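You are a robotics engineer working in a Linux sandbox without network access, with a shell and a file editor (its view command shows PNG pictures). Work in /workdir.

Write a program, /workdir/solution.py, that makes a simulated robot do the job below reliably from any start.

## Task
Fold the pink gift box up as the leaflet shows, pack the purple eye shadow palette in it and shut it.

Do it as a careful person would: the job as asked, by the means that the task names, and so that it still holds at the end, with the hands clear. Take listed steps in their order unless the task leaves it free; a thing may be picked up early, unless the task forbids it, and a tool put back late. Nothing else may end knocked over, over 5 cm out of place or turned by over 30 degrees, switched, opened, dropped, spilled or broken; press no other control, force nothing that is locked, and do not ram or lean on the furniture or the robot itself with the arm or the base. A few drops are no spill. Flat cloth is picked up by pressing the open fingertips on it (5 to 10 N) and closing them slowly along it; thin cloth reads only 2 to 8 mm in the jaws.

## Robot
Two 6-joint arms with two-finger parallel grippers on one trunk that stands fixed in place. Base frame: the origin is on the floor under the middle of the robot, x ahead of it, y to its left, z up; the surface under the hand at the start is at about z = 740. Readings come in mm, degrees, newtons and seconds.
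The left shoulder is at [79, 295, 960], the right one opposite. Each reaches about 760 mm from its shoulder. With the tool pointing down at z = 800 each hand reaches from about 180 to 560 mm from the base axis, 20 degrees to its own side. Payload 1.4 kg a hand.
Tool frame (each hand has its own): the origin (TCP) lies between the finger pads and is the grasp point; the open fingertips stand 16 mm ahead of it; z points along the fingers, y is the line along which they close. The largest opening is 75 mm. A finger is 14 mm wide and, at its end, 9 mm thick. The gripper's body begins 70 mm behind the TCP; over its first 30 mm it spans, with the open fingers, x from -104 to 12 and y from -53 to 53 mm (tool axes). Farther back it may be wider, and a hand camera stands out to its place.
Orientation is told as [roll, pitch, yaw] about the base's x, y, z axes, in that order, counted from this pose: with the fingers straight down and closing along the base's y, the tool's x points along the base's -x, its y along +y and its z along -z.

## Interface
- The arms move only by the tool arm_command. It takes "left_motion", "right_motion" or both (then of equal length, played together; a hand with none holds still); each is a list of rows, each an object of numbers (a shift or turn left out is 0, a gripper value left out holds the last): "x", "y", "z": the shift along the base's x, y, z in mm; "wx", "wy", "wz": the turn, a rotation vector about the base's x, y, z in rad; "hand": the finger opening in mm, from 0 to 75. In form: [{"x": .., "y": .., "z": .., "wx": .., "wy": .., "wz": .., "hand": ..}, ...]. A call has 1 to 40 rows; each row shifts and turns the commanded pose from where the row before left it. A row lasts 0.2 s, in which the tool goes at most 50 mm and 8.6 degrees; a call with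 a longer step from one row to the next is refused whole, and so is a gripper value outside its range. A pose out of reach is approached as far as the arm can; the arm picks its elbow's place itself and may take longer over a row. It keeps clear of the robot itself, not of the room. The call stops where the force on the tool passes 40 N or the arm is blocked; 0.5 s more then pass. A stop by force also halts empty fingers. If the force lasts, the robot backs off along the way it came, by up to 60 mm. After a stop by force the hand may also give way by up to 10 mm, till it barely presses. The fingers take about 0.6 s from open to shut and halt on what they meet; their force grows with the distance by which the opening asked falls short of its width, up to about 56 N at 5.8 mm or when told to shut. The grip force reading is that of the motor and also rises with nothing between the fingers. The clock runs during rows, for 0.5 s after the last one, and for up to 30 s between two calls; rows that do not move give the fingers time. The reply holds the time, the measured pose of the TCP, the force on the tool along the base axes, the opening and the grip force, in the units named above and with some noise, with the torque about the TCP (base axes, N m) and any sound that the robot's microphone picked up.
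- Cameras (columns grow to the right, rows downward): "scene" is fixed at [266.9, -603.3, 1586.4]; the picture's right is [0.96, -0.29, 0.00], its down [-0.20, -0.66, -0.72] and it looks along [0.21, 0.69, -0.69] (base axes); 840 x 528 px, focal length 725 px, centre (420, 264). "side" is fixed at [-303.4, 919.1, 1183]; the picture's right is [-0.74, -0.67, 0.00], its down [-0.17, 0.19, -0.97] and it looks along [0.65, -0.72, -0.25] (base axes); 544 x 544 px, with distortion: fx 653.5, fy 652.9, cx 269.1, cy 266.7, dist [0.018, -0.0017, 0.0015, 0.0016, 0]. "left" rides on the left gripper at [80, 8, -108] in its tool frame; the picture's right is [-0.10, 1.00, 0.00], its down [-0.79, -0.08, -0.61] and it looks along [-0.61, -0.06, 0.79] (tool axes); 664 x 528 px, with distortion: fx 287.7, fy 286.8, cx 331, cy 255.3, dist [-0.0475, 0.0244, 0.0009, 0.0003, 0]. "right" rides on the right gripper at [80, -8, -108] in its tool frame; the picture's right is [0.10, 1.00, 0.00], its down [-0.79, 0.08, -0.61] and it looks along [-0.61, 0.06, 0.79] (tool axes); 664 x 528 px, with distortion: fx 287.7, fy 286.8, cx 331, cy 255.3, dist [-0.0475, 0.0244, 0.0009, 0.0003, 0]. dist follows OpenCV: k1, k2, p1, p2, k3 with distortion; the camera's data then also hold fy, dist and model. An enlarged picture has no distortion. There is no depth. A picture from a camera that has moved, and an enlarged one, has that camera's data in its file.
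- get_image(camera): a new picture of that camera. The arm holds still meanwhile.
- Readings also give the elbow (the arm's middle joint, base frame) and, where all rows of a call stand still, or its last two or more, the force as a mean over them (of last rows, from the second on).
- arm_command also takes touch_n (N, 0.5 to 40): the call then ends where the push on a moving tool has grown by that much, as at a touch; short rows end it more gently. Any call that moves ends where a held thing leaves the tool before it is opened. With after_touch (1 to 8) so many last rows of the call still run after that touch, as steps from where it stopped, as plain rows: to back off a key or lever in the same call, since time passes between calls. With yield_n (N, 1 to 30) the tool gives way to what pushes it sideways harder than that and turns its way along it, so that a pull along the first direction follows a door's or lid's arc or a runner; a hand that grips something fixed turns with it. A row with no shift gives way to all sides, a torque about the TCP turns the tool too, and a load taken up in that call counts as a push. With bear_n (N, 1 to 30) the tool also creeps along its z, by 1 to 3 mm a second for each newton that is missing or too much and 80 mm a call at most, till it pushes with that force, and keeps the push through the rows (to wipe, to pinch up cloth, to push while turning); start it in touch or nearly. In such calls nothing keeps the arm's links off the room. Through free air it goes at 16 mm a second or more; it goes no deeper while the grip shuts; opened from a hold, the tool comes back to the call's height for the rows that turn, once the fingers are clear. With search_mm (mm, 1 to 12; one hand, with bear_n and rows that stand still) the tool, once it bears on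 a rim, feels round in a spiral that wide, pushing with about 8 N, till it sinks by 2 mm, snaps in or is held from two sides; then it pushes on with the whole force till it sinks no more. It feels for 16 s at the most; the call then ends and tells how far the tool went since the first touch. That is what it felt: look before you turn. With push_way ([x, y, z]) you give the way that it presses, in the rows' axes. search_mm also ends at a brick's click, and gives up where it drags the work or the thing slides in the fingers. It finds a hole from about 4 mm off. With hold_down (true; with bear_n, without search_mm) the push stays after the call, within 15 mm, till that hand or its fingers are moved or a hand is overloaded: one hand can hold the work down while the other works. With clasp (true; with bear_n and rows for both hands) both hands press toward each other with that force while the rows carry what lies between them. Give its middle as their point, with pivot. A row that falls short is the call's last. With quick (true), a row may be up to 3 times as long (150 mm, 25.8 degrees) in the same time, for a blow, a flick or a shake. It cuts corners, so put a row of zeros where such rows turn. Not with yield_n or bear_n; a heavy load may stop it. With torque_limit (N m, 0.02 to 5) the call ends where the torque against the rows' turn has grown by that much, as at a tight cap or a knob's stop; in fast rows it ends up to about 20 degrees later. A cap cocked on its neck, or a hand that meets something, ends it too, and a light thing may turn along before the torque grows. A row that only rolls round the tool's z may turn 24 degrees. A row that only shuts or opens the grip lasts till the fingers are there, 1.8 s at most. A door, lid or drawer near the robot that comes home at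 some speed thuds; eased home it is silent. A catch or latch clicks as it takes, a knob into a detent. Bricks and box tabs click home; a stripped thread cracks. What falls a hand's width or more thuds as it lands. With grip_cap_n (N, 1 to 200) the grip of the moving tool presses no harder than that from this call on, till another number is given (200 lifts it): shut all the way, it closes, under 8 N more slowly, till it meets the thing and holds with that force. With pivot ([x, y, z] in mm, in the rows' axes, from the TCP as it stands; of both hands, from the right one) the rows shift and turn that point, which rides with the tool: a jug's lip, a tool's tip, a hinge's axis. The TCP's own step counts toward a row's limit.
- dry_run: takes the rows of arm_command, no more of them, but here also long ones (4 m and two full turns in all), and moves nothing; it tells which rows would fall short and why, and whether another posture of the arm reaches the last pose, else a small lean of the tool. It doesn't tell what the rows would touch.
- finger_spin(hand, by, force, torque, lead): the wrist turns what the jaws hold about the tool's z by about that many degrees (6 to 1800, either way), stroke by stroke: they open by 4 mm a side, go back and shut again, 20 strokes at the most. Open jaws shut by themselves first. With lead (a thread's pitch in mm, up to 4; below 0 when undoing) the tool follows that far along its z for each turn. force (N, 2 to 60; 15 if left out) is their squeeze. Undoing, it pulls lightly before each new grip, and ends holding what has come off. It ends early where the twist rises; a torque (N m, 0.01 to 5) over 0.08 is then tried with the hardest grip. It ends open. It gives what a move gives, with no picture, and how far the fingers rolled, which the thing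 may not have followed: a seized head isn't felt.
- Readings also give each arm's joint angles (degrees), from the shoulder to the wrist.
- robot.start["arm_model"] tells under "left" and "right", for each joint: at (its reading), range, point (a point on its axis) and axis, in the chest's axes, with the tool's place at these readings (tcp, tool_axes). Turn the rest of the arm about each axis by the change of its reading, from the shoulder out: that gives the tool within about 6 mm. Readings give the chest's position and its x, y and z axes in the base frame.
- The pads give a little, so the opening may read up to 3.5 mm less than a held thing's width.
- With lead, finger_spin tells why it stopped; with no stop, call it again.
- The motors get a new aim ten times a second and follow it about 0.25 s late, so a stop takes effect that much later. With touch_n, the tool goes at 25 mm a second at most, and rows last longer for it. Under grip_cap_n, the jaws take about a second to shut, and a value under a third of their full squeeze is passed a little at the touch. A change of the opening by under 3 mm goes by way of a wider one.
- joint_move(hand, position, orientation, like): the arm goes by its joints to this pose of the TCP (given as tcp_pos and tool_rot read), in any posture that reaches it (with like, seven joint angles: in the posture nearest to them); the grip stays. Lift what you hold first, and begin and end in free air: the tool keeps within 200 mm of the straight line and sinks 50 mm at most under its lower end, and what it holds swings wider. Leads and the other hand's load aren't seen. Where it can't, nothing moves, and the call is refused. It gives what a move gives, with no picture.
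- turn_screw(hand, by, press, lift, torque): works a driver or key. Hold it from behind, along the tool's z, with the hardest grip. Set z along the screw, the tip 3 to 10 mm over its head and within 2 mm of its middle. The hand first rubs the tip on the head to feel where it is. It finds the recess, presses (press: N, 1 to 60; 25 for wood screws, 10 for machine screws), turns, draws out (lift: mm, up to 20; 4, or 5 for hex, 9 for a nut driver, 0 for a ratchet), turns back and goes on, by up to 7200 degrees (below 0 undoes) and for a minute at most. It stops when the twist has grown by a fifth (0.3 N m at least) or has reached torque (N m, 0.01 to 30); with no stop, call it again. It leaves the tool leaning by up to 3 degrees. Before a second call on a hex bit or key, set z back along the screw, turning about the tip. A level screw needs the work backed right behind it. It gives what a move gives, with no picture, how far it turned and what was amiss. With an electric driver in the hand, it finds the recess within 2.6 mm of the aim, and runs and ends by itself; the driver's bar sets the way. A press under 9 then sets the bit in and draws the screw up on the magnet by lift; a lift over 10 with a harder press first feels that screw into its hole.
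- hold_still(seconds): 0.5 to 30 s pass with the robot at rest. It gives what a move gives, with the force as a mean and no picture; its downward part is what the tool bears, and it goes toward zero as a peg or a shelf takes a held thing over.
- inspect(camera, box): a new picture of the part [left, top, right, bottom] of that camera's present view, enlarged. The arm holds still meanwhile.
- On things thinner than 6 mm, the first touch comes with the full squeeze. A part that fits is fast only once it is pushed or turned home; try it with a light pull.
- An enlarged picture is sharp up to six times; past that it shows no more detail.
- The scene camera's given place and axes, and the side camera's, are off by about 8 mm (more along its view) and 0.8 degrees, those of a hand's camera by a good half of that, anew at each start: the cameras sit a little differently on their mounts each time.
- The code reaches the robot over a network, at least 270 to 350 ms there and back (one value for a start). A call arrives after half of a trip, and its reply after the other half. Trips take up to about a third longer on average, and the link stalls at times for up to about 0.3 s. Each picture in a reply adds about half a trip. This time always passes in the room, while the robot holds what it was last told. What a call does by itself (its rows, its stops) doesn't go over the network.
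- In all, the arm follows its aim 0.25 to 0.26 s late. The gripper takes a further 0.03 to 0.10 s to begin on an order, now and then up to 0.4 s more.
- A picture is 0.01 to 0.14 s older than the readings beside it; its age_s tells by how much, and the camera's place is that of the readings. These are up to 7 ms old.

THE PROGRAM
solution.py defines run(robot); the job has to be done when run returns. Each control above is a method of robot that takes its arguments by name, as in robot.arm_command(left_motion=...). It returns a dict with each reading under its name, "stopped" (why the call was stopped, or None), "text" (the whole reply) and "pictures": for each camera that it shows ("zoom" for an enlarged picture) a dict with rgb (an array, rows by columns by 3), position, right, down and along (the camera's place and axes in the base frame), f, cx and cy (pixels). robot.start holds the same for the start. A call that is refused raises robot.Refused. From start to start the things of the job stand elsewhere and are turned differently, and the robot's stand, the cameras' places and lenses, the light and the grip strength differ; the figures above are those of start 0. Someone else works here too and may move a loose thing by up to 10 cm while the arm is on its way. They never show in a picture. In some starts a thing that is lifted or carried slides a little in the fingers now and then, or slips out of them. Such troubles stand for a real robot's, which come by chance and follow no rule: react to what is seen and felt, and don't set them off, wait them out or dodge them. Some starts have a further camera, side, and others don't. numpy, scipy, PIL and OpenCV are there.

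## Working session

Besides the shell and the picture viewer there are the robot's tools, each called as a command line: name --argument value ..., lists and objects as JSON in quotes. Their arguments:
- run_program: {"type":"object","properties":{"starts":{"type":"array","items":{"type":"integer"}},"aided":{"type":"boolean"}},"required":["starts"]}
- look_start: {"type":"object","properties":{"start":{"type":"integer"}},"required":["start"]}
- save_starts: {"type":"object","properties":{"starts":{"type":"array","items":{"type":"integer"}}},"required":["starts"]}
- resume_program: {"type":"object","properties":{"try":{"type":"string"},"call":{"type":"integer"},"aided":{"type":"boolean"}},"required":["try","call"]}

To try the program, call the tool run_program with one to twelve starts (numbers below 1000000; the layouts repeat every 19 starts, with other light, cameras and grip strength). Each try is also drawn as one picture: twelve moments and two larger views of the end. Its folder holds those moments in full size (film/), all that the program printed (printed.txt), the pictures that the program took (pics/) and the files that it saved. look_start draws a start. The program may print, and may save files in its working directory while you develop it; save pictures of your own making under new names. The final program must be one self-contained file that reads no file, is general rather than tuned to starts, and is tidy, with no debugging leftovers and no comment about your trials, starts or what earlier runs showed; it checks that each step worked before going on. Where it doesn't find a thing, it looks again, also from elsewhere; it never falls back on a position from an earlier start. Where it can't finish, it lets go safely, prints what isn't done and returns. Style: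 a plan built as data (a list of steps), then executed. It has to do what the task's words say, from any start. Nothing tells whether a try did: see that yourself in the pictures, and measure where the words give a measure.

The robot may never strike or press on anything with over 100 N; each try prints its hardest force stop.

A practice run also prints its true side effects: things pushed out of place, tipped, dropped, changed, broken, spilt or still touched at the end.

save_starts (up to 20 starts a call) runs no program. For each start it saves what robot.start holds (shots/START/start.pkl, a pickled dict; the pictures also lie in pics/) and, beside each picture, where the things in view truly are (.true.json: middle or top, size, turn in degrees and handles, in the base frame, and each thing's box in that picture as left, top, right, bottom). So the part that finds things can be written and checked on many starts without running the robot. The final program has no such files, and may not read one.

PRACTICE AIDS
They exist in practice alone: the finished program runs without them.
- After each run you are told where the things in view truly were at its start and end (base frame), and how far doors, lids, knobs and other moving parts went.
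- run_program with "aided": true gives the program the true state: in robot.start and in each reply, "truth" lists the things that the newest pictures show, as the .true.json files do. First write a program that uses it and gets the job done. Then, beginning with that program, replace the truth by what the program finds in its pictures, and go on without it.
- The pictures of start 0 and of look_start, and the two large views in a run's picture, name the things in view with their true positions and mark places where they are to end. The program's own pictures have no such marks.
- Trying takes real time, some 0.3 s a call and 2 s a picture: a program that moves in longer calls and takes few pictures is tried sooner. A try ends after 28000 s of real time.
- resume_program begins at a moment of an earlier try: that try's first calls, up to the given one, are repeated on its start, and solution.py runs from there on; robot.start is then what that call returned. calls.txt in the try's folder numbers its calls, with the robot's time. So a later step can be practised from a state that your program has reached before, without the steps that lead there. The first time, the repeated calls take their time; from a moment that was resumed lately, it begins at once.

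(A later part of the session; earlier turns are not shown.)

run_program --starts '[152,154,156,161,165,168,170,155]' --aided true

```text
start 152: the program ran to its end; ended at 1500 s after 529 calls; force stops 1, the hardest at 40 N; side effects: gift palette was dropped, not set down; picture: runs/057_start152/film.png
truly, at the start (base frame, mm): pink gift box middle [512.0, 181.0, 741.0], turned 116.0 degrees; purple eye shadow palette middle [484.0, -55.0, 749.0], turned 96.0 degrees; pink gift box inside top [511.0, 180.0, 743.0], turned 116.0 degrees; folded lilac t-shirt middle [469.0, -334.0, 769.0], turned -89.0 degrees; folded lilac t-shirt middle [486.0, -329.0, 749.0], turned -91.0 degrees; white washing basket middle [525.0, 640.0, 785.0], turned -180.0 degrees; pink gift box right back ear middle [399.0, 235.0, 741.0], turned to 0.0 degrees (shut 90.0, open 0.0); lilac t-shirt middle [547.0, 648.0, 788.0]; pink gift box right lid wing middle [336.0, 191.0, 741.0], turned to 0.0 degrees (shut 90.0, open 0.0); pink gift box right side middle [469.0, 269.0, 741.0], turned to -0.0 degrees (shut 90.0, open 0.0)
truly, at the end (base frame, mm): pink gift box middle [375.0, 43.0, 741.0], turned 0.0 degrees; purple eye shadow palette middle [376.0, 65.0, 752.0], turned 2.0 degrees; pink gift box inside top [375.0, 45.0, 743.0], turned 0.0 degrees; folded lilac t-shirt middle [469.0, -334.0, 769.0], turned -89.0 degrees; folded lilac t-shirt middle [486.0, -329.0, 749.0], turned -91.0 degrees; pink gift box back wall middle [375.0, 101.0, 763.0], turned to 87.2 degrees (shut 90.0, open 0.0); pink gift box left back ear middle [323.0, 97.0, 763.0], turned to 89.4 degrees (shut 90.0, open 0.0); pink gift box right back ear middle [427.0, 97.0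, 763.0], turned to 89.4 degrees (shut 90.0, open 0.0); pink gift box wall top middle [375.0, -10.0, 785.0], turned to 90.5 degrees (shut 90.0, open 0.0); pink gift box lid middle [375.0, 50.0, 782.0], turned to 94.9 degrees (shut 90.0, open 0.0); pink gift box left front ear middle [325.0, -10.0, 763.0], turned to 89.5 degrees (shut 90.0, open 0.0); pink gift box front wall middle [375.0, -14.0, 763.0], turned to 89.3 degrees (shut 90.0, open 0.0); pink gift box inner wall middle [375.0, -7.0, 763.0], turned to 88.6 degrees (shut 90.0, open 0.0); pink gift box left lid wing middle [304.0, 48.0, 767.0], turned to 92.5 degrees (shut 90.0, open 0.0); pink gift box lid flap middle [375.0, -2.0, 763.0], turned to 84.6 degrees (shut 90.0, open 0.0); pink gift box right front ear middle [424.0, -10.0, 763.0], turned to 89.5 degrees (shut 90.0, open 0.0)
truly, parts that move: pink gift box right back ear turns from 90 (shut) to 0 (open) degrees: 0 at the start, -5.7 to 152.1 on the way, 89.4 at the end; pink gift box right lid wing turns from 90 (shut) to 0 (open) degrees: 0 at the start, 0 to 160.6 on the way, 95.1 at the end; pink gift box right side turns from 90 (shut) to 0 (open) degrees: -0 at the start, -0 to 137.1 on the way, 89.6 at the end; pink gift box left lid wing turns from 90 (shut) to 0 (open) degrees: 0 at the start, 0 to 156.4 on the way, 92.5 at the end; pink gift box right front ear turns from 90 (shut) to 0 (open) degrees: -0 at the start, -5.7 to 133.3 on the way, 89.5 at the end; pink gift box back wall turns from 90 (shut) to 0 (open) degrees: -0 at the start, -0.7 to 90.6 on the way, 87.2 at the end; pink gift box lid turns from 90 (shut) to 0 (open) degrees: -0 at the start, -0.2 to 95.1 on the way, 94.9 at the end; pink gift box lid flap turns from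 90 (shut) to 0 (open) degrees: 0 at the start, 0 to 139.4 on the way, 84.6 at the end
pack the palette: the fingers do not hold the palette
The box is folded, the palette is in it and the lid is shut.

start 154: the program ran to its end; ended at 1582 s after 584 calls; force stops 0; side effects: none; picture: runs/057_start154/film.png
truly, at the start (base frame, mm): pink gift box middle [491.0, 48.0, 741.0], turned -30.0 degrees; purple eye shadow palette middle [400.0, -135.0, 749.0], turned -95.0 degrees; pink gift box inside top [492.0, 50.0, 743.0], turned -30.0 degrees; pink gift box inner wall middle [426.0, -62.0, 741.0], turned to 0.0 degrees (shut 90.0, open 0.0); folded lilac t-shirt middle [469.0, -384.0, 769.0], turned -89.0 degrees; pink gift box wall top middle [438.0, -41.0, 741.0], turned to -0.0 degrees (shut 90.0, open 0.0); folded lilac t-shirt middle [486.0, -379.0, 749.0], turned -91.0 degrees; pink gift box front wall middle [451.0, -19.0, 741.0], turned to -0.0 degrees (shut 90.0, open 0.0); pink gift box right front ear middle [534.0, -71.0, 741.0], turned to -0.0 degrees (shut 90.0, open 0.0); pink gift box left front ear middle [366.0, 29.0, 741.0], turned to -0.0 degrees (shut 90.0, open 0.0); pink gift box right side middle [575.0, -1.0, 741.0], turned to -0.0 degrees (shut 90.0, open 0.0); pink gift box left side middle [406.0, 98.0, 741.0], turned to -0.0 degrees (shut 90.0, open 0.0); white washing basket middle [525.0, 590.0, 785.0], turned 180.0 degrees; lilac t-shirt middle [548.0, 598.0, 788.0]; pink gift box back wall middle [530.0, 116.0, 741.0], turned to -0.0 degrees (shut 90.0, open 0.0); pink gift box right back ear middle [614.0, 66.0, 741.0], turned to 0.0 degrees (shut 90.0, open 0.0)
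truly, at the end (base frame, mm): pink gift box middle [385.0, 50.0, 741.0], turned -2.0 degrees; purple eye shadow palette middle [413.0, 39.0, 772.0], turned 178.0 degrees; pink gift box inside top [385.0, 52.0, 743.0], turned -2.0 degrees; pink gift box lid flap middle [390.0, 200.0, 867.0], turned to 55.0 degrees (shut 90.0, open 0.0); pink gift box left lid wing middle [318.0, 162.0, 824.0], turned to 95.2 degrees (shut 90.0, open 0.0); pink gift box lid middle [389.0, 170.0, 812.0], turned to 0.9 degrees (shut 90.0, open 0.0); pink gift box right lid wing middle [459.0, 157.0, 824.0], turned to 97.3 degrees (shut 90.0, open 0.0); folded lilac t-shirt middle [469.0, -384.0, 769.0], turned -89.0 degrees; folded lilac t-shirt middle [486.0, -379.0, 749.0], turned -91.0 degrees; pink gift box back wall middle [388.0, 121.0, 757.0], turned to 47.5 degrees (shut 90.0, open 0.0); pink gift box left back ear middle [335.0, 105.0, 763.0], turned to 90.5 degrees (shut 90.0, open 0.0); pink gift box wall top middle [383.0, -4.0, 785.0], turned to 90.2 degrees (shut 90.0, open 0.0); pink gift box right back ear middle [439.0, 101.0, 763.0], turned to 89.8 degrees (shut 90.0, open 0.0); pink gift box front wall middle [383.0, -7.0, 763.0], turned to 89.3 degrees (shut 90.0, open 0.0); pink gift box left front ear middle [333.0, -2.0, 763.0], turned to 89.5 degrees (shut 90.0, open 0.0); pink gift box inner wall middle [383.0, 0.0, 763.0], turned to 88.9 degrees (shut 90.0, open 0.0)
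truly, parts that move: pink gift box inner wall turns from 90 (shut) to 0 (open) degrees: 0 at the start, 0 to 105.9 on the way, 88.9 at the end; pink gift box wall top turns from 90 (shut) to 0 (open) degrees: -0 at the start, -0.3 to 100.5 on the way, 90.2 at the end; pink gift box front wall turns from 90 (shut) to 0 (open) degrees: -0 at the start, -0.1 to 91.3 on the way, 89.3 at the end; pink gift box right front ear turns from 90 (shut) to 0 (open) degrees: -0 at the start, -4.9 to 133.9 on the way, 89.5 at the end; pink gift box left front ear turns from 90 (shut) to 0 (open) degrees: -0 at the start, -8.2 to 134 on the way, 89.5 at the end; pink gift box right side turns from 90 (shut) to 0 (open) degrees: -0 at the start, -0 to 136.7 on the way, 89.1 at the end; pink gift box left side turns from 90 (shut) to 0 (open) degrees: -0 at the start, -0 to 138.3 on the way, 89.1 at the end; pink gift box back wall turns from 90 (shut) to 0 (open) degrees: -0 at the start, -1 to 90.6 on the way, 47.5 at the end
pack the palette: the fingers do not hold the palette
pack the palette: the palette is not where it was
pack the palette: there is no place to slide the palette to
pack the palette: the palette is not where it was
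pack the palette: there is no place to slide the palette to
pack the palette: there is no place to slide the palette to
Stopped, because it did not work in 6 tries. Not done: pack the palette; shut the lid.

start 156: the program ran to its end; ended at 1539 s after 532 calls; force stops 1, the hardest at 40 N; side effects: none; picture: runs/057_start156/film.png
truly, at the start (base frame, mm): pink gift box middle [513.0, 2.0, 741.0], turned 29.0 degrees; purple eye shadow palette middle [430.0, -174.0, 749.0], turned 120.0 degrees; pink gift box inside top [512.0, 4.0, 743.0], turned 29.0 degrees; pink gift box left lid wing middle [362.0, 95.0, 741.0], turned to 0.0 degrees (shut 90.0, open 0.0); pink gift box lid flap middle [406.0, 195.0, 741.0], turned to 0.0 degrees (shut 90.0, open 0.0); pink gift box lid middle [439.0, 135.0, 741.0], turned to -0.0 degrees (shut 90.0, open 0.0); pink gift box left back ear middle [389.0, 23.0, 741.0], turned to 0.0 degrees (shut 90.0, open 0.0); pink gift box left front ear middle [466.0, -115.0, 741.0], turned to -0.0 degrees (shut 90.0, open 0.0); pink gift box left side middle [427.0, -45.0, 741.0], turned to -0.0 degrees (shut 90.0, open 0.0); pink gift box back wall middle [475.0, 71.0, 741.0], turned to -0.0 degrees (shut 90.0, open 0.0); pink gift box right lid wing middle [515.0, 179.0, 741.0], turned to 0.0 degrees (shut 90.0, open 0.0); pink gift box front wall middle [550.0, -66.0, 741.0], turned to -0.0 degrees (shut 90.0, open 0.0); pink gift box wall top middle [562.0, -88.0, 741.0], turned to -0.0 degrees (shut 90.0, open 0.0); pink gift box inner wall middle [574.0, -110.0, 741.0], turned to 0.0 degrees (shut 90.0, open 0.0); pink gift box right back ear middle [561.0, 117.0, 741.0], turned to 0.0 degrees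 (shut 90.0, open 0.0); pink gift box right side middle [598.0, 50.0, 741.0], turned to -0.0 degrees (shut 90.0, open 0.0)
truly, at the end (base frame, mm): pink gift box middle [375.0, 46.0, 741.0], turned 1.0 degrees; purple eye shadow palette middle [372.0, 48.0, 752.0], turned 1.0 degrees; pink gift box inside top [375.0, 47.0, 743.0], turned 1.0 degrees; pink gift box back wall middle [374.0, 103.0, 763.0], turned to 87.2 degrees (shut 90.0, open 0.0); pink gift box left back ear middle [322.0, 98.0, 763.0], turned to 89.4 degrees (shut 90.0, open 0.0); lilac t-shirt middle [548.0, 498.0, 788.0]; white washing basket middle [525.0, 490.0, 785.0], turned 180.0 degrees; pink gift box right back ear middle [427.0, 100.0, 763.0], turned to 89.4 degrees (shut 90.0, open 0.0); pink gift box lid middle [375.0, 53.0, 783.0], turned to 94.4 degrees (shut 90.0, open 0.0); pink gift box wall top middle [376.0, -8.0, 785.0], turned to 88.3 degrees (shut 90.0, open 0.0); folded lilac t-shirt middle [469.0, -484.0, 769.0], turned -89.0 degrees; pink gift box left lid wing middle [303.0, 50.0, 767.0], turned to 90.6 degrees (shut 90.0, open 0.0); pink gift box front wall middle [376.0, -11.0, 763.0], turned to 89.3 degrees (shut 90.0, open 0.0); pink gift box left front ear middle [326.0, -8.0, 763.0], turned to 89.5 degrees (shut 90.0, open 0.0); pink gift box inner wall middle [376.0, -4.0, 763.0], turned to 90.8 degrees (shut 90.0, open 0.0); pink gift box right lid wing middle [446.0, 52.0, 767.0], turned to 93.2 degrees (shut 90.0, open 0.0)
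truly, parts that move: pink gift box left lid wing turns from 90 (shut) to 0 (open) degrees: 0 at the start, 0 to 153.5 on the way, 90.6 at the end; pink gift box lid flap turns from 90 (shut) to 0 (open) degrees: 0 at the start, 0 to 139.8 on the way, 85.1 at the end; pink gift box lid turns from 90 (shut) to 0 (open) degrees: -0 at the start, -0.5 to 94.5 on the way, 94.4 at the end; pink gift box left back ear turns from 90 (shut) to 0 (open) degrees: 0 at the start, -5.6 to 154.2 on the way, 89.4 at the end; pink gift box left front ear turns from 90 (shut) to 0 (open) degrees: -0 at the start, -5.6 to 133.5 on the way, 89.5 at the end; pink gift box left side turns from 90 (shut) to 0 (open) degrees: -0 at the start, -0 to 137.1 on the way, 89.5 at the end; pink gift box back wall turns from 90 (shut) to 0 (open) degrees: -0 at the start, -1.4 to 90.6 on the way, 87.2 at the end; pink gift box right lid wing turns from 90 (shut) to 0 (open) degrees: 0 at the start, 0 to 157.8 on the way, 93.2 at the end
pack the palette: the fingers do not hold the palette
The box is folded, the palette is in it and the lid is shut.

start 161: the program ran to its end; ended at 2130 s after 724 calls; force stops 5, the hardest at 40 N; side effects: none; picture: runs/057_start161/film.png
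truly, at the start (base frame, mm): pink gift box middle [454.0, 136.0, 741.0], turned -83.0 degrees; purple eye shadow palette middle [440.0, -57.0, 749.0], turned 33.0 degrees; pink gift box inside top [455.0, 136.0, 743.0], turned -83.0 degrees; pink gift box left front ear middle [362.0, 224.0, 741.0], turned to -0.0 degrees (shut 90.0, open 0.0); pink gift box wall top middle [351.0, 124.0, 741.0], turned to -0.0 degrees (shut 90.0, open 0.0); pink gift box front wall middle [376.0, 127.0, 741.0], turned to -0.0 degrees (shut 90.0, open 0.0); pink gift box inner wall middle [327.0, 121.0, 741.0], turned to 0.0 degrees (shut 90.0, open 0.0); pink gift box left side middle [442.0, 233.0, 741.0], turned to -0.0 degrees (shut 90.0, open 0.0); pink gift box right front ear middle [385.0, 29.0, 741.0], turned to -0.0 degrees (shut 90.0, open 0.0); pink gift box left back ear middle [519.0, 242.0, 741.0], turned to 0.0 degrees (shut 90.0, open 0.0); pink gift box right side middle [465.0, 38.0, 741.0], turned to -0.0 degrees (shut 90.0, open 0.0); pink gift box back wall middle [531.0, 145.0, 741.0], turned to -0.0 degrees (shut 90.0, open 0.0); folded lilac t-shirt middle [469.0, -334.0, 769.0], turned -89.0 degrees; folded lilac t-shirt middle [486.0, -329.0, 749.0], turned -91.0 degrees; pink gift box right back ear middle [542.0, 48.0, 741.0], turned to 0.0 degrees (shut 90.0, open 0.0); pink gift box left lid wing middle [596.0, 241.0, 741.0], turned to 0.0 degrees (shut 90.0, open 0.0)
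truly, at the end (base frame, mm): pink gift box middle [367.0, 97.0, 741.0], turned 2.0 degrees; purple eye shadow palette middle [367.0, 89.0, 752.0], turned 2.0 degrees; pink gift box inside top [367.0, 99.0, 743.0], turned 2.0 degrees; pink gift box lid flap middle [365.0, 165.0, 865.0], turned to 58.9 degrees (shut 90.0, open 0.0); pink gift box lid middle [364.0, 187.0, 807.0], turned to 77.4 degrees (shut 90.0, open 0.0); pink gift box left lid wing middle [295.0, 170.0, 808.0], turned to 97.4 degrees (shut 90.0, open 0.0); pink gift box right lid wing middle [436.0, 174.0, 808.0], turned to 94.5 degrees (shut 90.0, open 0.0); pink gift box back wall middle [365.0, 174.0, 749.0], turned to 20.0 degrees (shut 90.0, open 0.0); folded lilac t-shirt middle [469.0, -334.0, 769.0], turned -89.0 degrees; pink gift box left back ear middle [302.0, 128.0, 763.0], turned to 147.5 degrees (shut 90.0, open 0.0); folded lilac t-shirt middle [486.0, -329.0, 749.0], turned -91.0 degrees; pink gift box right back ear middle [430.0, 131.0, 763.0], turned to 146.8 degrees (shut 90.0, open 0.0); pink gift box left side middle [290.0, 95.0, 763.0], turned to 89.0 degrees (shut 90.0, open 0.0); pink gift box right side middle [444.0, 99.0, 763.0], turned to 89.0 degrees (shut 90.0, open 0.0); pink gift box wall top middle [368.0, 43.0, 785.0], turned to 89.8 degrees (shut 90.0, open 0.0); pink gift box inner wall middle [368.0, 47.0, 763.0], turned to 89.2 degrees (shut 90.0, open 0.0)
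truly, parts that move: pink gift box left front ear turns from 90 (shut) to 0 (open) degrees: -0 at the start, -7.3 to 134.1 on the way, 89.5 at the end; pink gift box wall top turns from 90 (shut) to 0 (open) degrees: -0 at the start, -0.4 to 99.7 on the way, 89.8 at the end; pink gift box front wall turns from 90 (shut) to 0 (open) degrees: -0 at the start, -0.5 to 89.8 on the way, 89.3 at the end; pink gift box inner wall turns from 90 (shut) to 0 (open) degrees: 0 at the start, 0 to 108.1 on the way, 89.2 at the end; pink gift box left side turns from 90 (shut) to 0 (open) degrees: -0 at the start, -0 to 137.9 on the way, 89 at the end; pink gift box right front ear turns from 90 (shut) to 0 (open) degrees: -0 at the start, -6.5 to 130.5 on the way, 89.5 at the end; pink gift box left back ear turns from 90 (shut) to 0 (open) degrees: 0 at the start, -7.3 to 172 on the way, 147.5 at the end; pink gift box right side turns from 90 (shut) to 0 (open) degrees: -0 at the start, -0 to 137.5 on the way, 89 at the end
raise the front wall: a move was stopped
crease the right wing: the fingers missed the edge
crease the right wing: the fingers missed the edge
pack the palette: the fingers do not hold the palette
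shut the lid: a fingertip slid off the lid
shut the lid: a fingertip slid off the lid
shut the lid: a fingertip slid off the lid
shut the lid: a fingertip slid off the lid
Stopped, because it did not work in 4 tries. Not done: shut the lid.

start 165: the program ran to its end; ended at 1616 s after 566 calls; force stops 3, the hardest at 40 N; side effects: none; picture: runs/057_start165/film.png
truly, at the start (base frame, mm): pink gift box middle [422.0, 172.0, 741.0], turned -52.0 degrees; purple eye shadow palette middle [438.0, -26.0, 749.0], turned 172.0 degrees; pink gift box inside top [424.0, 173.0, 743.0], turned -52.0 degrees; pink gift box left front ear middle [298.0, 199.0, 741.0], turned to -0.0 degrees (shut 90.0, open 0.0); pink gift box left side middle [361.0, 249.0, 741.0], turned to -0.0 degrees (shut 90.0, open 0.0); folded lilac t-shirt middle [419.0, -334.0, 769.0], turned -89.0 degrees; pink gift box front wall middle [361.0, 124.0, 741.0], turned to -0.0 degrees (shut 90.0, open 0.0); pink gift box wall top middle [341.0, 108.0, 741.0], turned to -0.0 degrees (shut 90.0, open 0.0); pink gift box left back ear middle [422.0, 297.0, 741.0], turned to 0.0 degrees (shut 90.0, open 0.0); folded lilac t-shirt middle [436.0, -329.0, 749.0], turned -91.0 degrees; pink gift box inner wall middle [322.0, 93.0, 741.0], turned to 0.0 degrees (shut 90.0, open 0.0); pink gift box back wall middle [484.0, 221.0, 741.0], turned to -0.0 degrees (shut 90.0, open 0.0); pink gift box right front ear middle [420.0, 46.0, 741.0], turned to -0.0 degrees (shut 90.0, open 0.0); pink gift box right side middle [483.0, 95.0, 741.0], turned to -0.0 degrees (shut 90.0, open 0.0); pink gift box left lid wing middle [488.0, 336.0, 741.0], turned to 0.0 degrees (shut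 90.0, open 0.0); pink gift box lid middle [541.0, 266.0, 741.0], turned to -0.0 degrees (shut 90.0, open 0.0)
truly, at the end (base frame, mm): pink gift box middle [322.0, 9.0, 741.0], turned -3.0 degrees; purple eye shadow palette middle [321.0, 12.0, 752.0], turned 177.0 degrees; pink gift box inside top [322.0, 11.0, 743.0], turned -3.0 degrees; folded lilac t-shirt middle [419.0, -334.0, 769.0], turned -89.0 degrees; folded lilac t-shirt middle [436.0, -329.0, 749.0], turned -91.0 degrees; pink gift box wall top middle [319.0, -44.0, 785.0], turned to 89.9 degrees (shut 90.0, open 0.0); pink gift box front wall middle [319.0, -47.0, 763.0], turned to 89.3 degrees (shut 90.0, open 0.0); pink gift box right front ear middle [369.0, -46.0, 763.0], turned to 89.5 degrees (shut 90.0, open 0.0); pink gift box inner wall middle [320.0, -40.0, 763.0], turned to 89.1 degrees (shut 90.0, open 0.0); pink gift box lid flap middle [320.0, -36.0, 766.0], turned to 85.7 degrees (shut 90.0, open 0.0); pink gift box left front ear middle [270.0, -42.0, 763.0], turned to 89.5 degrees (shut 90.0, open 0.0); pink gift box back wall middle [325.0, 67.0, 763.0], turned to 87.1 degrees (shut 90.0, open 0.0); pink gift box right back ear middle [377.0, 60.0, 763.0], turned to 89.3 degrees (shut 90.0, open 0.0); pink gift box left back ear middle [272.0, 65.0, 763.0], turned to 89.3 degrees (shut 90.0, open 0.0); pink gift box lid middle [322.0, 17.0, 784.0], turned to 93.8 degrees (shut 90.0, open 0.0); pink gift box right lid wing middle [393.0, 11.0, 768.0], turned to 93.2 degrees (shut 90.0, open 0.0)
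truly, parts that move: pink gift box left front ear turns from 90 (shut) to 0 (open) degrees: -0 at the start, -6.9 to 133.9 on the way, 89.5 at the end; pink gift box left side turns from 90 (shut) to 0 (open) degrees: -0 at the start, -0 to 137.7 on the way, 89.3 at the end; pink gift box front wall turns from 90 (shut) to 0 (open) degrees: -0 at the start, -0.5 to 91.2 on the way, 89.3 at the end; pink gift box wall top turns from 90 (shut) to 0 (open) degrees: -0 at the start, -0.3 to 97.8 on the way, 89.9 at the end; pink gift box left back ear turns from 90 (shut) to 0 (open) degrees: 0 at the start, -6.9 to 154.7 on the way, 89.3 at the end; pink gift box inner wall turns from 90 (shut) to 0 (open) degrees: 0 at the start, 0 to 108.7 on the way, 89.1 at the end; pink gift box back wall turns from 90 (shut) to 0 (open) degrees: -0 at the start, -0.6 to 90.6 on the way, 87.1 at the end; pink gift box right front ear turns from 90 (shut) to 0 (open) degrees: -0 at the start, -8.9 to 132.8 on the way, 89.5 at the end
pack the palette: the fingers do not hold the palette
The box is folded, the palette is in it and the lid is shut.

start 168: the program ran to its end; ended at 2234 s after 826 calls; force stops 2, the hardest at 40 N; side effects: none; picture: runs/057_start168/film.png
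truly, at the start (base frame, mm): pink gift box middle [382.0, 210.0, 741.0], turned -126.0 degrees; purple eye shadow palette middle [445.0, -50.0, 749.0], turned -145.0 degrees; pink gift box inside top [384.0, 209.0, 743.0], turned -126.0 degrees; folded lilac t-shirt middle [419.0, -334.0, 769.0], turned -89.0 degrees; folded lilac t-shirt middle [436.0, -329.0, 749.0], turned -91.0 degrees; pink gift box inner wall middle [279.0, 285.0, 741.0], turned to 0.0 degrees (shut 90.0, open 0.0); pink gift box wall top middle [299.0, 271.0, 741.0], turned to -0.0 degrees (shut 90.0, open 0.0); pink gift box front wall middle [319.0, 256.0, 741.0], turned to -0.0 degrees (shut 90.0, open 0.0); pink gift box right front ear middle [260.0, 178.0, 741.0], turned to -0.0 degrees (shut 90.0, open 0.0); pink gift box left front ear middle [374.0, 337.0, 741.0], turned to -0.0 degrees (shut 90.0, open 0.0); pink gift box right side middle [325.0, 131.0, 741.0], turned to -0.0 degrees (shut 90.0, open 0.0); pink gift box left side middle [440.0, 290.0, 741.0], turned to -0.0 degrees (shut 90.0, open 0.0); pink gift box back wall middle [446.0, 165.0, 741.0], turned to -0.0 degrees (shut 90.0, open 0.0); pink gift box right back ear middle [388.0, 86.0, 741.0], turned to 0.0 degrees (shut 90.0, open 0.0); pink gift box left back ear middle [503.0, 245.0, 741.0], turned to 0.0 degrees (shut 90.0, open 0.0); pink gift box lid middle [505.0, 122.0, 741.0], turned to -0.0 degrees (shut 90.0, open 0.0)
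truly, at the end (base frame, mm): pink gift box middle [389.0, 59.0, 741.0], turned -2.0 degrees; purple eye shadow palette middle [527.0, -85.0, 749.0], turned 98.0 degrees; pink gift box inside top [389.0, 61.0, 743.0], turned -2.0 degrees; pink gift box lid flap middle [395.0, 279.0, 742.0], turned to 0.8 degrees (shut 90.0, open 0.0); folded lilac t-shirt middle [419.0, -334.0, 769.0], turned -89.0 degrees; pink gift box left lid wing middle [306.0, 216.0, 742.0], turned to 1.1 degrees (shut 90.0, open 0.0); pink gift box lid middle [393.0, 211.0, 742.0], turned to 0.0 degrees (shut 90.0, open 0.0); folded lilac t-shirt middle [436.0, -329.0, 749.0], turned -91.0 degrees; pink gift box right lid wing middle [481.0, 211.0, 742.0], turned to 0.5 degrees (shut 90.0, open 0.0); pink gift box left back ear middle [334.0, 115.0, 767.0], turned to 87.8 degrees (shut 90.0, open 0.0); pink gift box back wall middle [391.0, 138.0, 741.0], turned to 0.0 degrees (shut 90.0, open 0.0); pink gift box right back ear middle [452.0, 118.0, 769.0], turned to 72.6 degrees (shut 90.0, open 0.0); pink gift box wall top middle [387.0, -21.0, 781.0], turned to 29.7 degrees (shut 90.0, open 0.0); pink gift box inner wall middle [387.0, -4.0, 795.0], turned to 61.6 degrees (shut 90.0, open 0.0); pink gift box left side middle [309.0, 62.0, 763.0], turned to 80.0 degrees (shut 90.0, open 0.0); pink gift box left front ear middle [334.0, 4.0, 767.0], turned to 80.9 degrees (shut 90.0, open 0.0)
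truly, parts that move: pink gift box inner wall turns from 90 (shut) to 0 (open) degrees: 0 at the start, 0 to 120.1 on the way, 61.6 at the end; pink gift box wall top turns from 90 (shut) to 0 (open) degrees: -0 at the start, -0.2 to 97.2 on the way, 29.7 at the end; pink gift box front wall turns from 90 (shut) to 0 (open) degrees: -0 at the start, -1.6 to 97.2 on the way, 56.2 at the end; pink gift box right front ear turns from 90 (shut) to 0 (open) degrees: -0 at the start, -6.9 to 132.7 on the way, 78 at the end; pink gift box left front ear turns from 90 (shut) to 0 (open) degrees: -0 at the start, -8.3 to 133.3 on the way, 80.9 at the end; pink gift box right side turns from 90 (shut) to 0 (open) degrees: -0 at the start, -0 to 137.7 on the way, 71.7 at the end; pink gift box left side turns from 90 (shut) to 0 (open) degrees: -0 at the start, -0 to 138.4 on the way, 80 at the end; pink gift box back wall turns from 90 (shut) to 0 (open) degrees: -0 at the start, -1.2 to 1.8 on the way, 0 at the end
roll the front wall over the ears and click it home: a move was stopped
roll the front wall over the ears and click it home: a move was stopped
Stopped, because it did not work in 18 tries. Not done: roll the front wall over the ears and click it home; crease the left wing; crease the right wing; crease the flap; raise the back wall; stand the back wall up; pack the palette; shut the lid.

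start 170: the program ran to its end; ended at 1563 s after 534 calls; force stops 3, the hardest at 40 N; side effects: gift palette was dropped, not set down; picture: runs/057_start170/film.png
truly, at the start (base frame, mm): pink gift box middle [462.0, 74.0, 741.0], turned 104.0 degrees; purple eye shadow palette middle [426.0, -235.0, 749.0], turned -69.0 degrees; pink gift box inside top [460.0, 73.0, 743.0], turned 104.0 degrees; folded lilac t-shirt middle [369.0, -484.0, 769.0], turned -89.0 degrees; folded lilac t-shirt middle [386.0, -479.0, 749.0], turned -91.0 degrees; pink gift box right lid wing middle [292.0, 122.0, 741.0], turned to 0.0 degrees (shut 90.0, open 0.0); pink gift box right back ear middle [363.0, 150.0, 741.0], turned to 0.0 degrees (shut 90.0, open 0.0); pink gift box lid middle [315.0, 38.0, 741.0], turned to -0.0 degrees (shut 90.0, open 0.0); pink gift box back wall middle [386.0, 55.0, 741.0], turned to -0.0 degrees (shut 90.0, open 0.0); pink gift box lid flap middle [248.0, 21.0, 741.0], turned to 0.0 degrees (shut 90.0, open 0.0); pink gift box right side middle [438.0, 169.0, 741.0], turned to -0.0 degrees (shut 90.0, open 0.0); pink gift box left lid wing middle [333.0, -48.0, 741.0], turned to 0.0 degrees (shut 90.0, open 0.0); pink gift box left back ear middle [410.0, -40.0, 741.0], turned to 0.0 degrees (shut 90.0, open 0.0); pink gift box right front ear middle [516.0, 188.0, 741.0], turned to -0.0 degrees (shut 90.0, open 0.0); pink gift box front wall middle [538.0, 93.0, 741.0], turned to -0.0 degrees (shut 90.0, open 0.0); pink gift box left side middle [485.0, -21.0, 741.0], turned to -0.0 degrees (shut 90.0, open 0.0)
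truly, at the end (base frame, mm): pink gift box middle [370.0, 38.0, 741.0], turned -2.0 degrees; purple eye shadow palette middle [373.0, 41.0, 752.0], turned -178.0 degrees; pink gift box inside top [370.0, 39.0, 743.0], turned -2.0 degrees; lilac t-shirt middle [448.0, 498.0, 788.0]; white washing basket middle [425.0, 490.0, 785.0], turned 180.0 degrees; pink gift box left back ear middle [319.0, 93.0, 763.0], turned to 89.3 degrees (shut 90.0, open 0.0); pink gift box back wall middle [372.0, 95.0, 763.0], turned to 87.2 degrees (shut 90.0, open 0.0); folded lilac t-shirt middle [369.0, -484.0, 769.0], turned -89.0 degrees; pink gift box wall top middle [369.0, -16.0, 785.0], turned to 88.7 degrees (shut 90.0, open 0.0); folded lilac t-shirt middle [386.0, -479.0, 749.0], turned -91.0 degrees; pink gift box right back ear middle [424.0, 90.0, 763.0], turned to 89.4 degrees (shut 90.0, open 0.0); pink gift box front wall middle [369.0, -19.0, 763.0], turned to 89.3 degrees (shut 90.0, open 0.0); pink gift box left front ear middle [319.0, -14.0, 763.0], turned to 89.5 degrees (shut 90.0, open 0.0); pink gift box inner wall middle [369.0, -12.0, 763.0], turned to 90.4 degrees (shut 90.0, open 0.0); pink gift box lid middle [371.0, 45.0, 783.0], turned to 93.9 degrees (shut 90.0, open 0.0); pink gift box lid flap middle [369.0, -8.0, 765.0], turned to 85.6 degrees (shut 90.0, open 0.0)
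truly, parts that move: pink gift box right lid wing turns from 90 (shut) to 0 (open) degrees: 0 at the start, 0 to 156 on the way, 91.9 at the end; pink gift box right back ear turns from 90 (shut) to 0 (open) degrees: 0 at the start, -6.4 to 153 on the way, 89.4 at the end; pink gift box lid turns from 90 (shut) to 0 (open) degrees: -0 at the start, -0.4 to 94 on the way, 93.9 at the end; pink gift box back wall turns from 90 (shut) to 0 (open) degrees: -0 at the start, -1.8 to 90.6 on the way, 87.2 at the end; pink gift box lid flap turns from 90 (shut) to 0 (open) degrees: 0 at the start, 0 to 139 on the way, 85.6 at the end; pink gift box right side turns from 90 (shut) to 0 (open) degrees: -0 at the start, -0 to 137.5 on the way, 89.3 at the end; pink gift box left lid wing turns from 90 (shut) to 0 (open) degrees: 0 at the start, 0 to 162.3 on the way, 95.7 at the end; pink gift box left back ear turns from 90 (shut) to 0 (open) degrees: 0 at the start, -6.2 to 154.4 on the way, 89.3 at the end
fold the first side up: a move was stopped
fold the first side up: a move was stopped
crease the left wing: the fingers missed the edge
pack the palette: the fingers do not hold the palette
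The box is folded, the palette is in it and the lid is shut.

start 155: the program ran to its end; ended at 1475 s after 506 calls; force stops 2, the hardest at 40 N; side effects: none; picture: runs/057_start155/film.png
truly, at the start (base frame, mm): pink gift box middle [273.0, 123.0, 741.0], turned -31.0 degrees; purple eye shadow palette middle [321.0, -181.0, 749.0], turned 144.0 degrees; pink gift box inside top [274.0, 125.0, 743.0], turned -31.0 degrees; folded lilac t-shirt middle [369.0, -434.0, 769.0], turned -89.0 degrees; pink gift box back wall middle [313.0, 190.0, 741.0], turned to -0.0 degrees (shut 90.0, open 0.0); pink gift box lid middle [351.0, 253.0, 741.0], turned to -0.0 degrees (shut 90.0, open 0.0); folded lilac t-shirt middle [386.0, -429.0, 749.0], turned -91.0 degrees; pink gift box right lid wing middle [427.0, 209.0, 741.0], turned to 0.0 degrees (shut 90.0, open 0.0); pink gift box right back ear middle [397.0, 139.0, 741.0], turned to 0.0 degrees (shut 90.0, open 0.0); pink gift box left lid wing middle [277.0, 300.0, 741.0], turned to 0.0 degrees (shut 90.0, open 0.0); pink gift box left back ear middle [229.0, 240.0, 741.0], turned to 0.0 degrees (shut 90.0, open 0.0); pink gift box lid flap middle [386.0, 311.0, 741.0], turned to 0.0 degrees (shut 90.0, open 0.0); pink gift box right side middle [357.0, 72.0, 741.0], turned to -0.0 degrees (shut 90.0, open 0.0); pink gift box left side middle [189.0, 174.0, 741.0], turned to -0.0 degrees (shut 90.0, open 0.0); pink gift box front wall middle [232.0, 56.0, 741.0], turned to -0.0 degrees (shut 90.0, open 0.0); pink gift box right front ear middle [315.0, 4.0, 741.0], turned to -0.0 degrees (shut 90.0, open 0.0)
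truly, at the end (base frame, mm): pink gift box middle [363.0, 40.0, 741.0], turned -3.0 degrees; purple eye shadow palette middle [362.0, 42.0, 752.0], turned -4.0 degrees; pink gift box inside top [363.0, 42.0, 743.0], turned -3.0 degrees; folded lilac t-shirt middle [369.0, -434.0, 769.0], turned -89.0 degrees; lilac t-shirt middle [448.0, 548.0, 788.0]; folded lilac t-shirt middle [386.0, -429.0, 749.0], turned -91.0 degrees; white washing basket middle [425.0, 540.0, 785.0], turned 180.0 degrees; pink gift box back wall middle [366.0, 97.0, 763.0], turned to 87.2 degrees (shut 90.0, open 0.0); pink gift box left back ear middle [314.0, 96.0, 763.0], turned to 89.4 degrees (shut 90.0, open 0.0); pink gift box right back ear middle [418.0, 91.0, 763.0], turned to 89.3 degrees (shut 90.0, open 0.0); pink gift box wall top middle [360.0, -14.0, 785.0], turned to 90.6 degrees (shut 90.0, open 0.0); pink gift box lid middle [363.0, 47.0, 783.0], turned to 94.4 degrees (shut 90.0, open 0.0); pink gift box front wall middle [360.0, -17.0, 763.0], turned to 89.3 degrees (shut 90.0, open 0.0); pink gift box left front ear middle [311.0, -11.0, 763.0], turned to 89.5 degrees (shut 90.0, open 0.0); pink gift box inner wall middle [360.0, -10.0, 763.0], turned to 88.5 degrees (shut 90.0, open 0.0); pink gift box lid flap middle [361.0, -5.0, 765.0], turned to 85.1 degrees (shut 90.0, open 0.0)
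truly, parts that move: pink gift box back wall turns from 90 (shut) to 0 (open) degrees: -0 at the start, -2.5 to 90.6 on the way, 87.2 at the end; pink gift box lid turns from 90 (shut) to 0 (open) degrees: -0 at the start, -0.2 to 94.5 on the way, 94.4 at the end; pink gift box right lid wing turns from 90 (shut) to 0 (open) degrees: 0 at the start, 0 to 160.1 on the way, 94.5 at the end; pink gift box right back ear turns from 90 (shut) to 0 (open) degrees: 0 at the start, -7.8 to 152.7 on the way, 89.3 at the end; pink gift box left lid wing turns from 90 (shut) to 0 (open) degrees: 0 at the start, 0 to 151.7 on the way, 89.4 at the end; pink gift box left back ear turns from 90 (shut) to 0 (open) degrees: 0 at the start, -7.4 to 155.2 on the way, 89.4 at the end; pink gift box lid flap turns from 90 (shut) to 0 (open) degrees: 0 at the start, 0 to 139 on the way, 85.1 at the end; pink gift box right side turns from 90 (shut) to 0 (open) degrees: -0 at the start, -0 to 138.2 on the way, 89.4 at the end
fold the first side up: a move was stopped
The box is folded, the palette is in it and the lid is shut.
```

```bash
cd /workdir; sed -n '/step stand the back/,$p' runs/057_start161/say.txt | cut -c1-200
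```

```text
610 step stand the back wall up
   614 upright [ -2.   0. 106.] tilt -45 F [-3.  0. -1.] w 0.0 g 39 back=29.1 lid=85.7 flap=52.0
   FIT 621 t=1854 q 0.96 [372.  48.   1.] err [0.4 2.3 0.5] back 36/13, lid 17/47, flap 76/52, bearR 79/90, wingL 110/97
621 step stand the back wall up
   625 upright [-18.   1. 102.] tilt -45 F [-5. -0. -4.] w 0.0 g 45 back=27.1 lid=96.2 flap=35.2
   FIT 632 t=1900 q 0.94 [374.  46.   2.] err [0.4 1.2 0.5] back 40/11, lid 14/55, flap 85/53, bearR 80/90, wingL 110/97
   FIT 634 t=1900 q 0.94 [374.  46.   2.] err [0.4 1.3 0.5] back 41/11, lid 13/55, flap 85/53, bearR 82/90, wingL 110/97
   PAL [528. -81.  59.] true [524. -86.  59.] 749.0
635 step pack the palette
639 palette [2. 4. 1.]
   644 grip [ 1. -1.  4.] tilt 10 F [ 0.  0. -1.] w 53.1 g 21 
645 TROUBLE the fingers do not hold the palette
   FIT 650 t=1930 q 0.93 [374.  47.   2.] err [0.5 1.4 0.5] back 40/11, lid 13/55, flap 85/53, bearR 83/90, wingL 111/97
   PAL [506. -49.  50.] true [498. -58.  49.] 749.0
651 step pack the palette
655 palette [-2. -3.  1.]
   660 grip [-1.  0.  3.] tilt 10 F [-0.  0.  0.] w 53.2 g 22 
   663 down [ 0. -2.  2.] tilt -0 F [ 0.  0. -0.] w 53.2 g 22 
   LEFT 666 [375.  42.   0.] true [368.  42.   0.] 752.0
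   FIT 669 t=1963 q 0.94 [375.  42.   1.] err [1.1 0.7 0.6] back 40/11, lid 14/54, flap 84/53, wingL 111/97
   PAL [375.  42.   1.] true [368.  42.   0.] 752.0
670 step shut the lid
   676 stop l [107.   2.  47.] t46 F[0. 1. 0.] r [-123.   -2.    6.] t-45 F[  2.   0. -17.] back=10.7 lid=54.4 flap=52.7 slid [-1. -1.] z 741.0 pal [-6.  1.]
   677 lower l [-6.  3. 39.] t21 F[-4.  1. -4.] r [-118.   -2.    6.] t-45 F[  2.   0. -17.] back=30.4 lid=128.4 flap=52.7 slid [-6. -1.] z 741.0 pal [ -6. -16.]
677 TROUBLE a fingertip slid off the lid
   FIT 685 t=2006 q 0.97 [375.  53.   1.] err [ 0.6 -0.1  0.9] back 19/20, lid 73/73, bearR 86/144, bearL 89/150, wingL 109/97
685 step shut the lid
   689 stop l [72.  4. 57.] t45 F[2. 1. 1.] r [-122.   -5.    6.] t-45 F[  1.   0. -16.] back=19.7 lid=73.2 flap=53.2 slid [ 0. -1.] z 741.0 pal [ -2. -11.]
   690 lower l [-15.   3.  43.] t22 F[-2.  0. -2.] r [-119.   -4.    6.] t-45 F[  1.   0. -16.] back=30.6 lid=128.3 flap=53.2 slid [-3.  0.] z 741.0 pal [ -2. -12.]
690 TROUBLE a fingertip slid off the lid
   FIT 698 t=2048 q 0.97 [374.  67.   1.] err [0.7 1.1 0.9] back 16/20, lid 81/76, flap 49/56, bearR 87/144, bearL 89/150, wingL 105/97
698 step shut the lid
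   702 stop l [68.  3. 57.] t45 F[1. 0. 1.] r [-120.   -4.    6.] t-45 F[  1.   0. -16.] back=19.7 lid=76.4 flap=56.5 slid [-1. -1.] z 741.0 pal [-1. -8.]
   703 lower l [-16.   3.  45.] t22 F[-3.  0. -3.] r [-118.   -3.    6.] t-45 F[  1.   0. -16.] back=37.8 lid=124.7 flap=56.5 slid [-2. -1.] z 741.0 pal [-2. -8.]
703 TROUBLE a fingertip slid off the lid
   FIT 711 t=2088 q 0.97 [373.  83.   1.] err [0.3 1.4 0.1] back 15/20, lid 83/77, flap 49/58, bearR 88/146, bearL 89/148
711 step shut the lid
   715 stop l [68.  4. 55.] t45 F[1. 0. 1.] r [-120.   -1.    6.] t-45 F[  1.   0. -16.] back=19.8 lid=76.9 flap=57.8 slid [-1. -0.] z 741.0 pal [-0. -9.]
   716 lower l [-11.   2.  42.] t21 F[-3.  0. -2.] r [-118.   -1.    6.] t-45 F[  1.   0. -16.] back=35.1 lid=126.4 flap=57.8 slid [-3. -0.] z 741.0 pal [-0. -9.]
716 TROUBLE a fingertip slid off the lid
   FIT 724 t=2128 q 0.97 [373.  98.   2.] err [0.3 1.5 0.2] back 16/20, lid 83/77, flap 50/59, bearR 89/147, bearL 89/148
```

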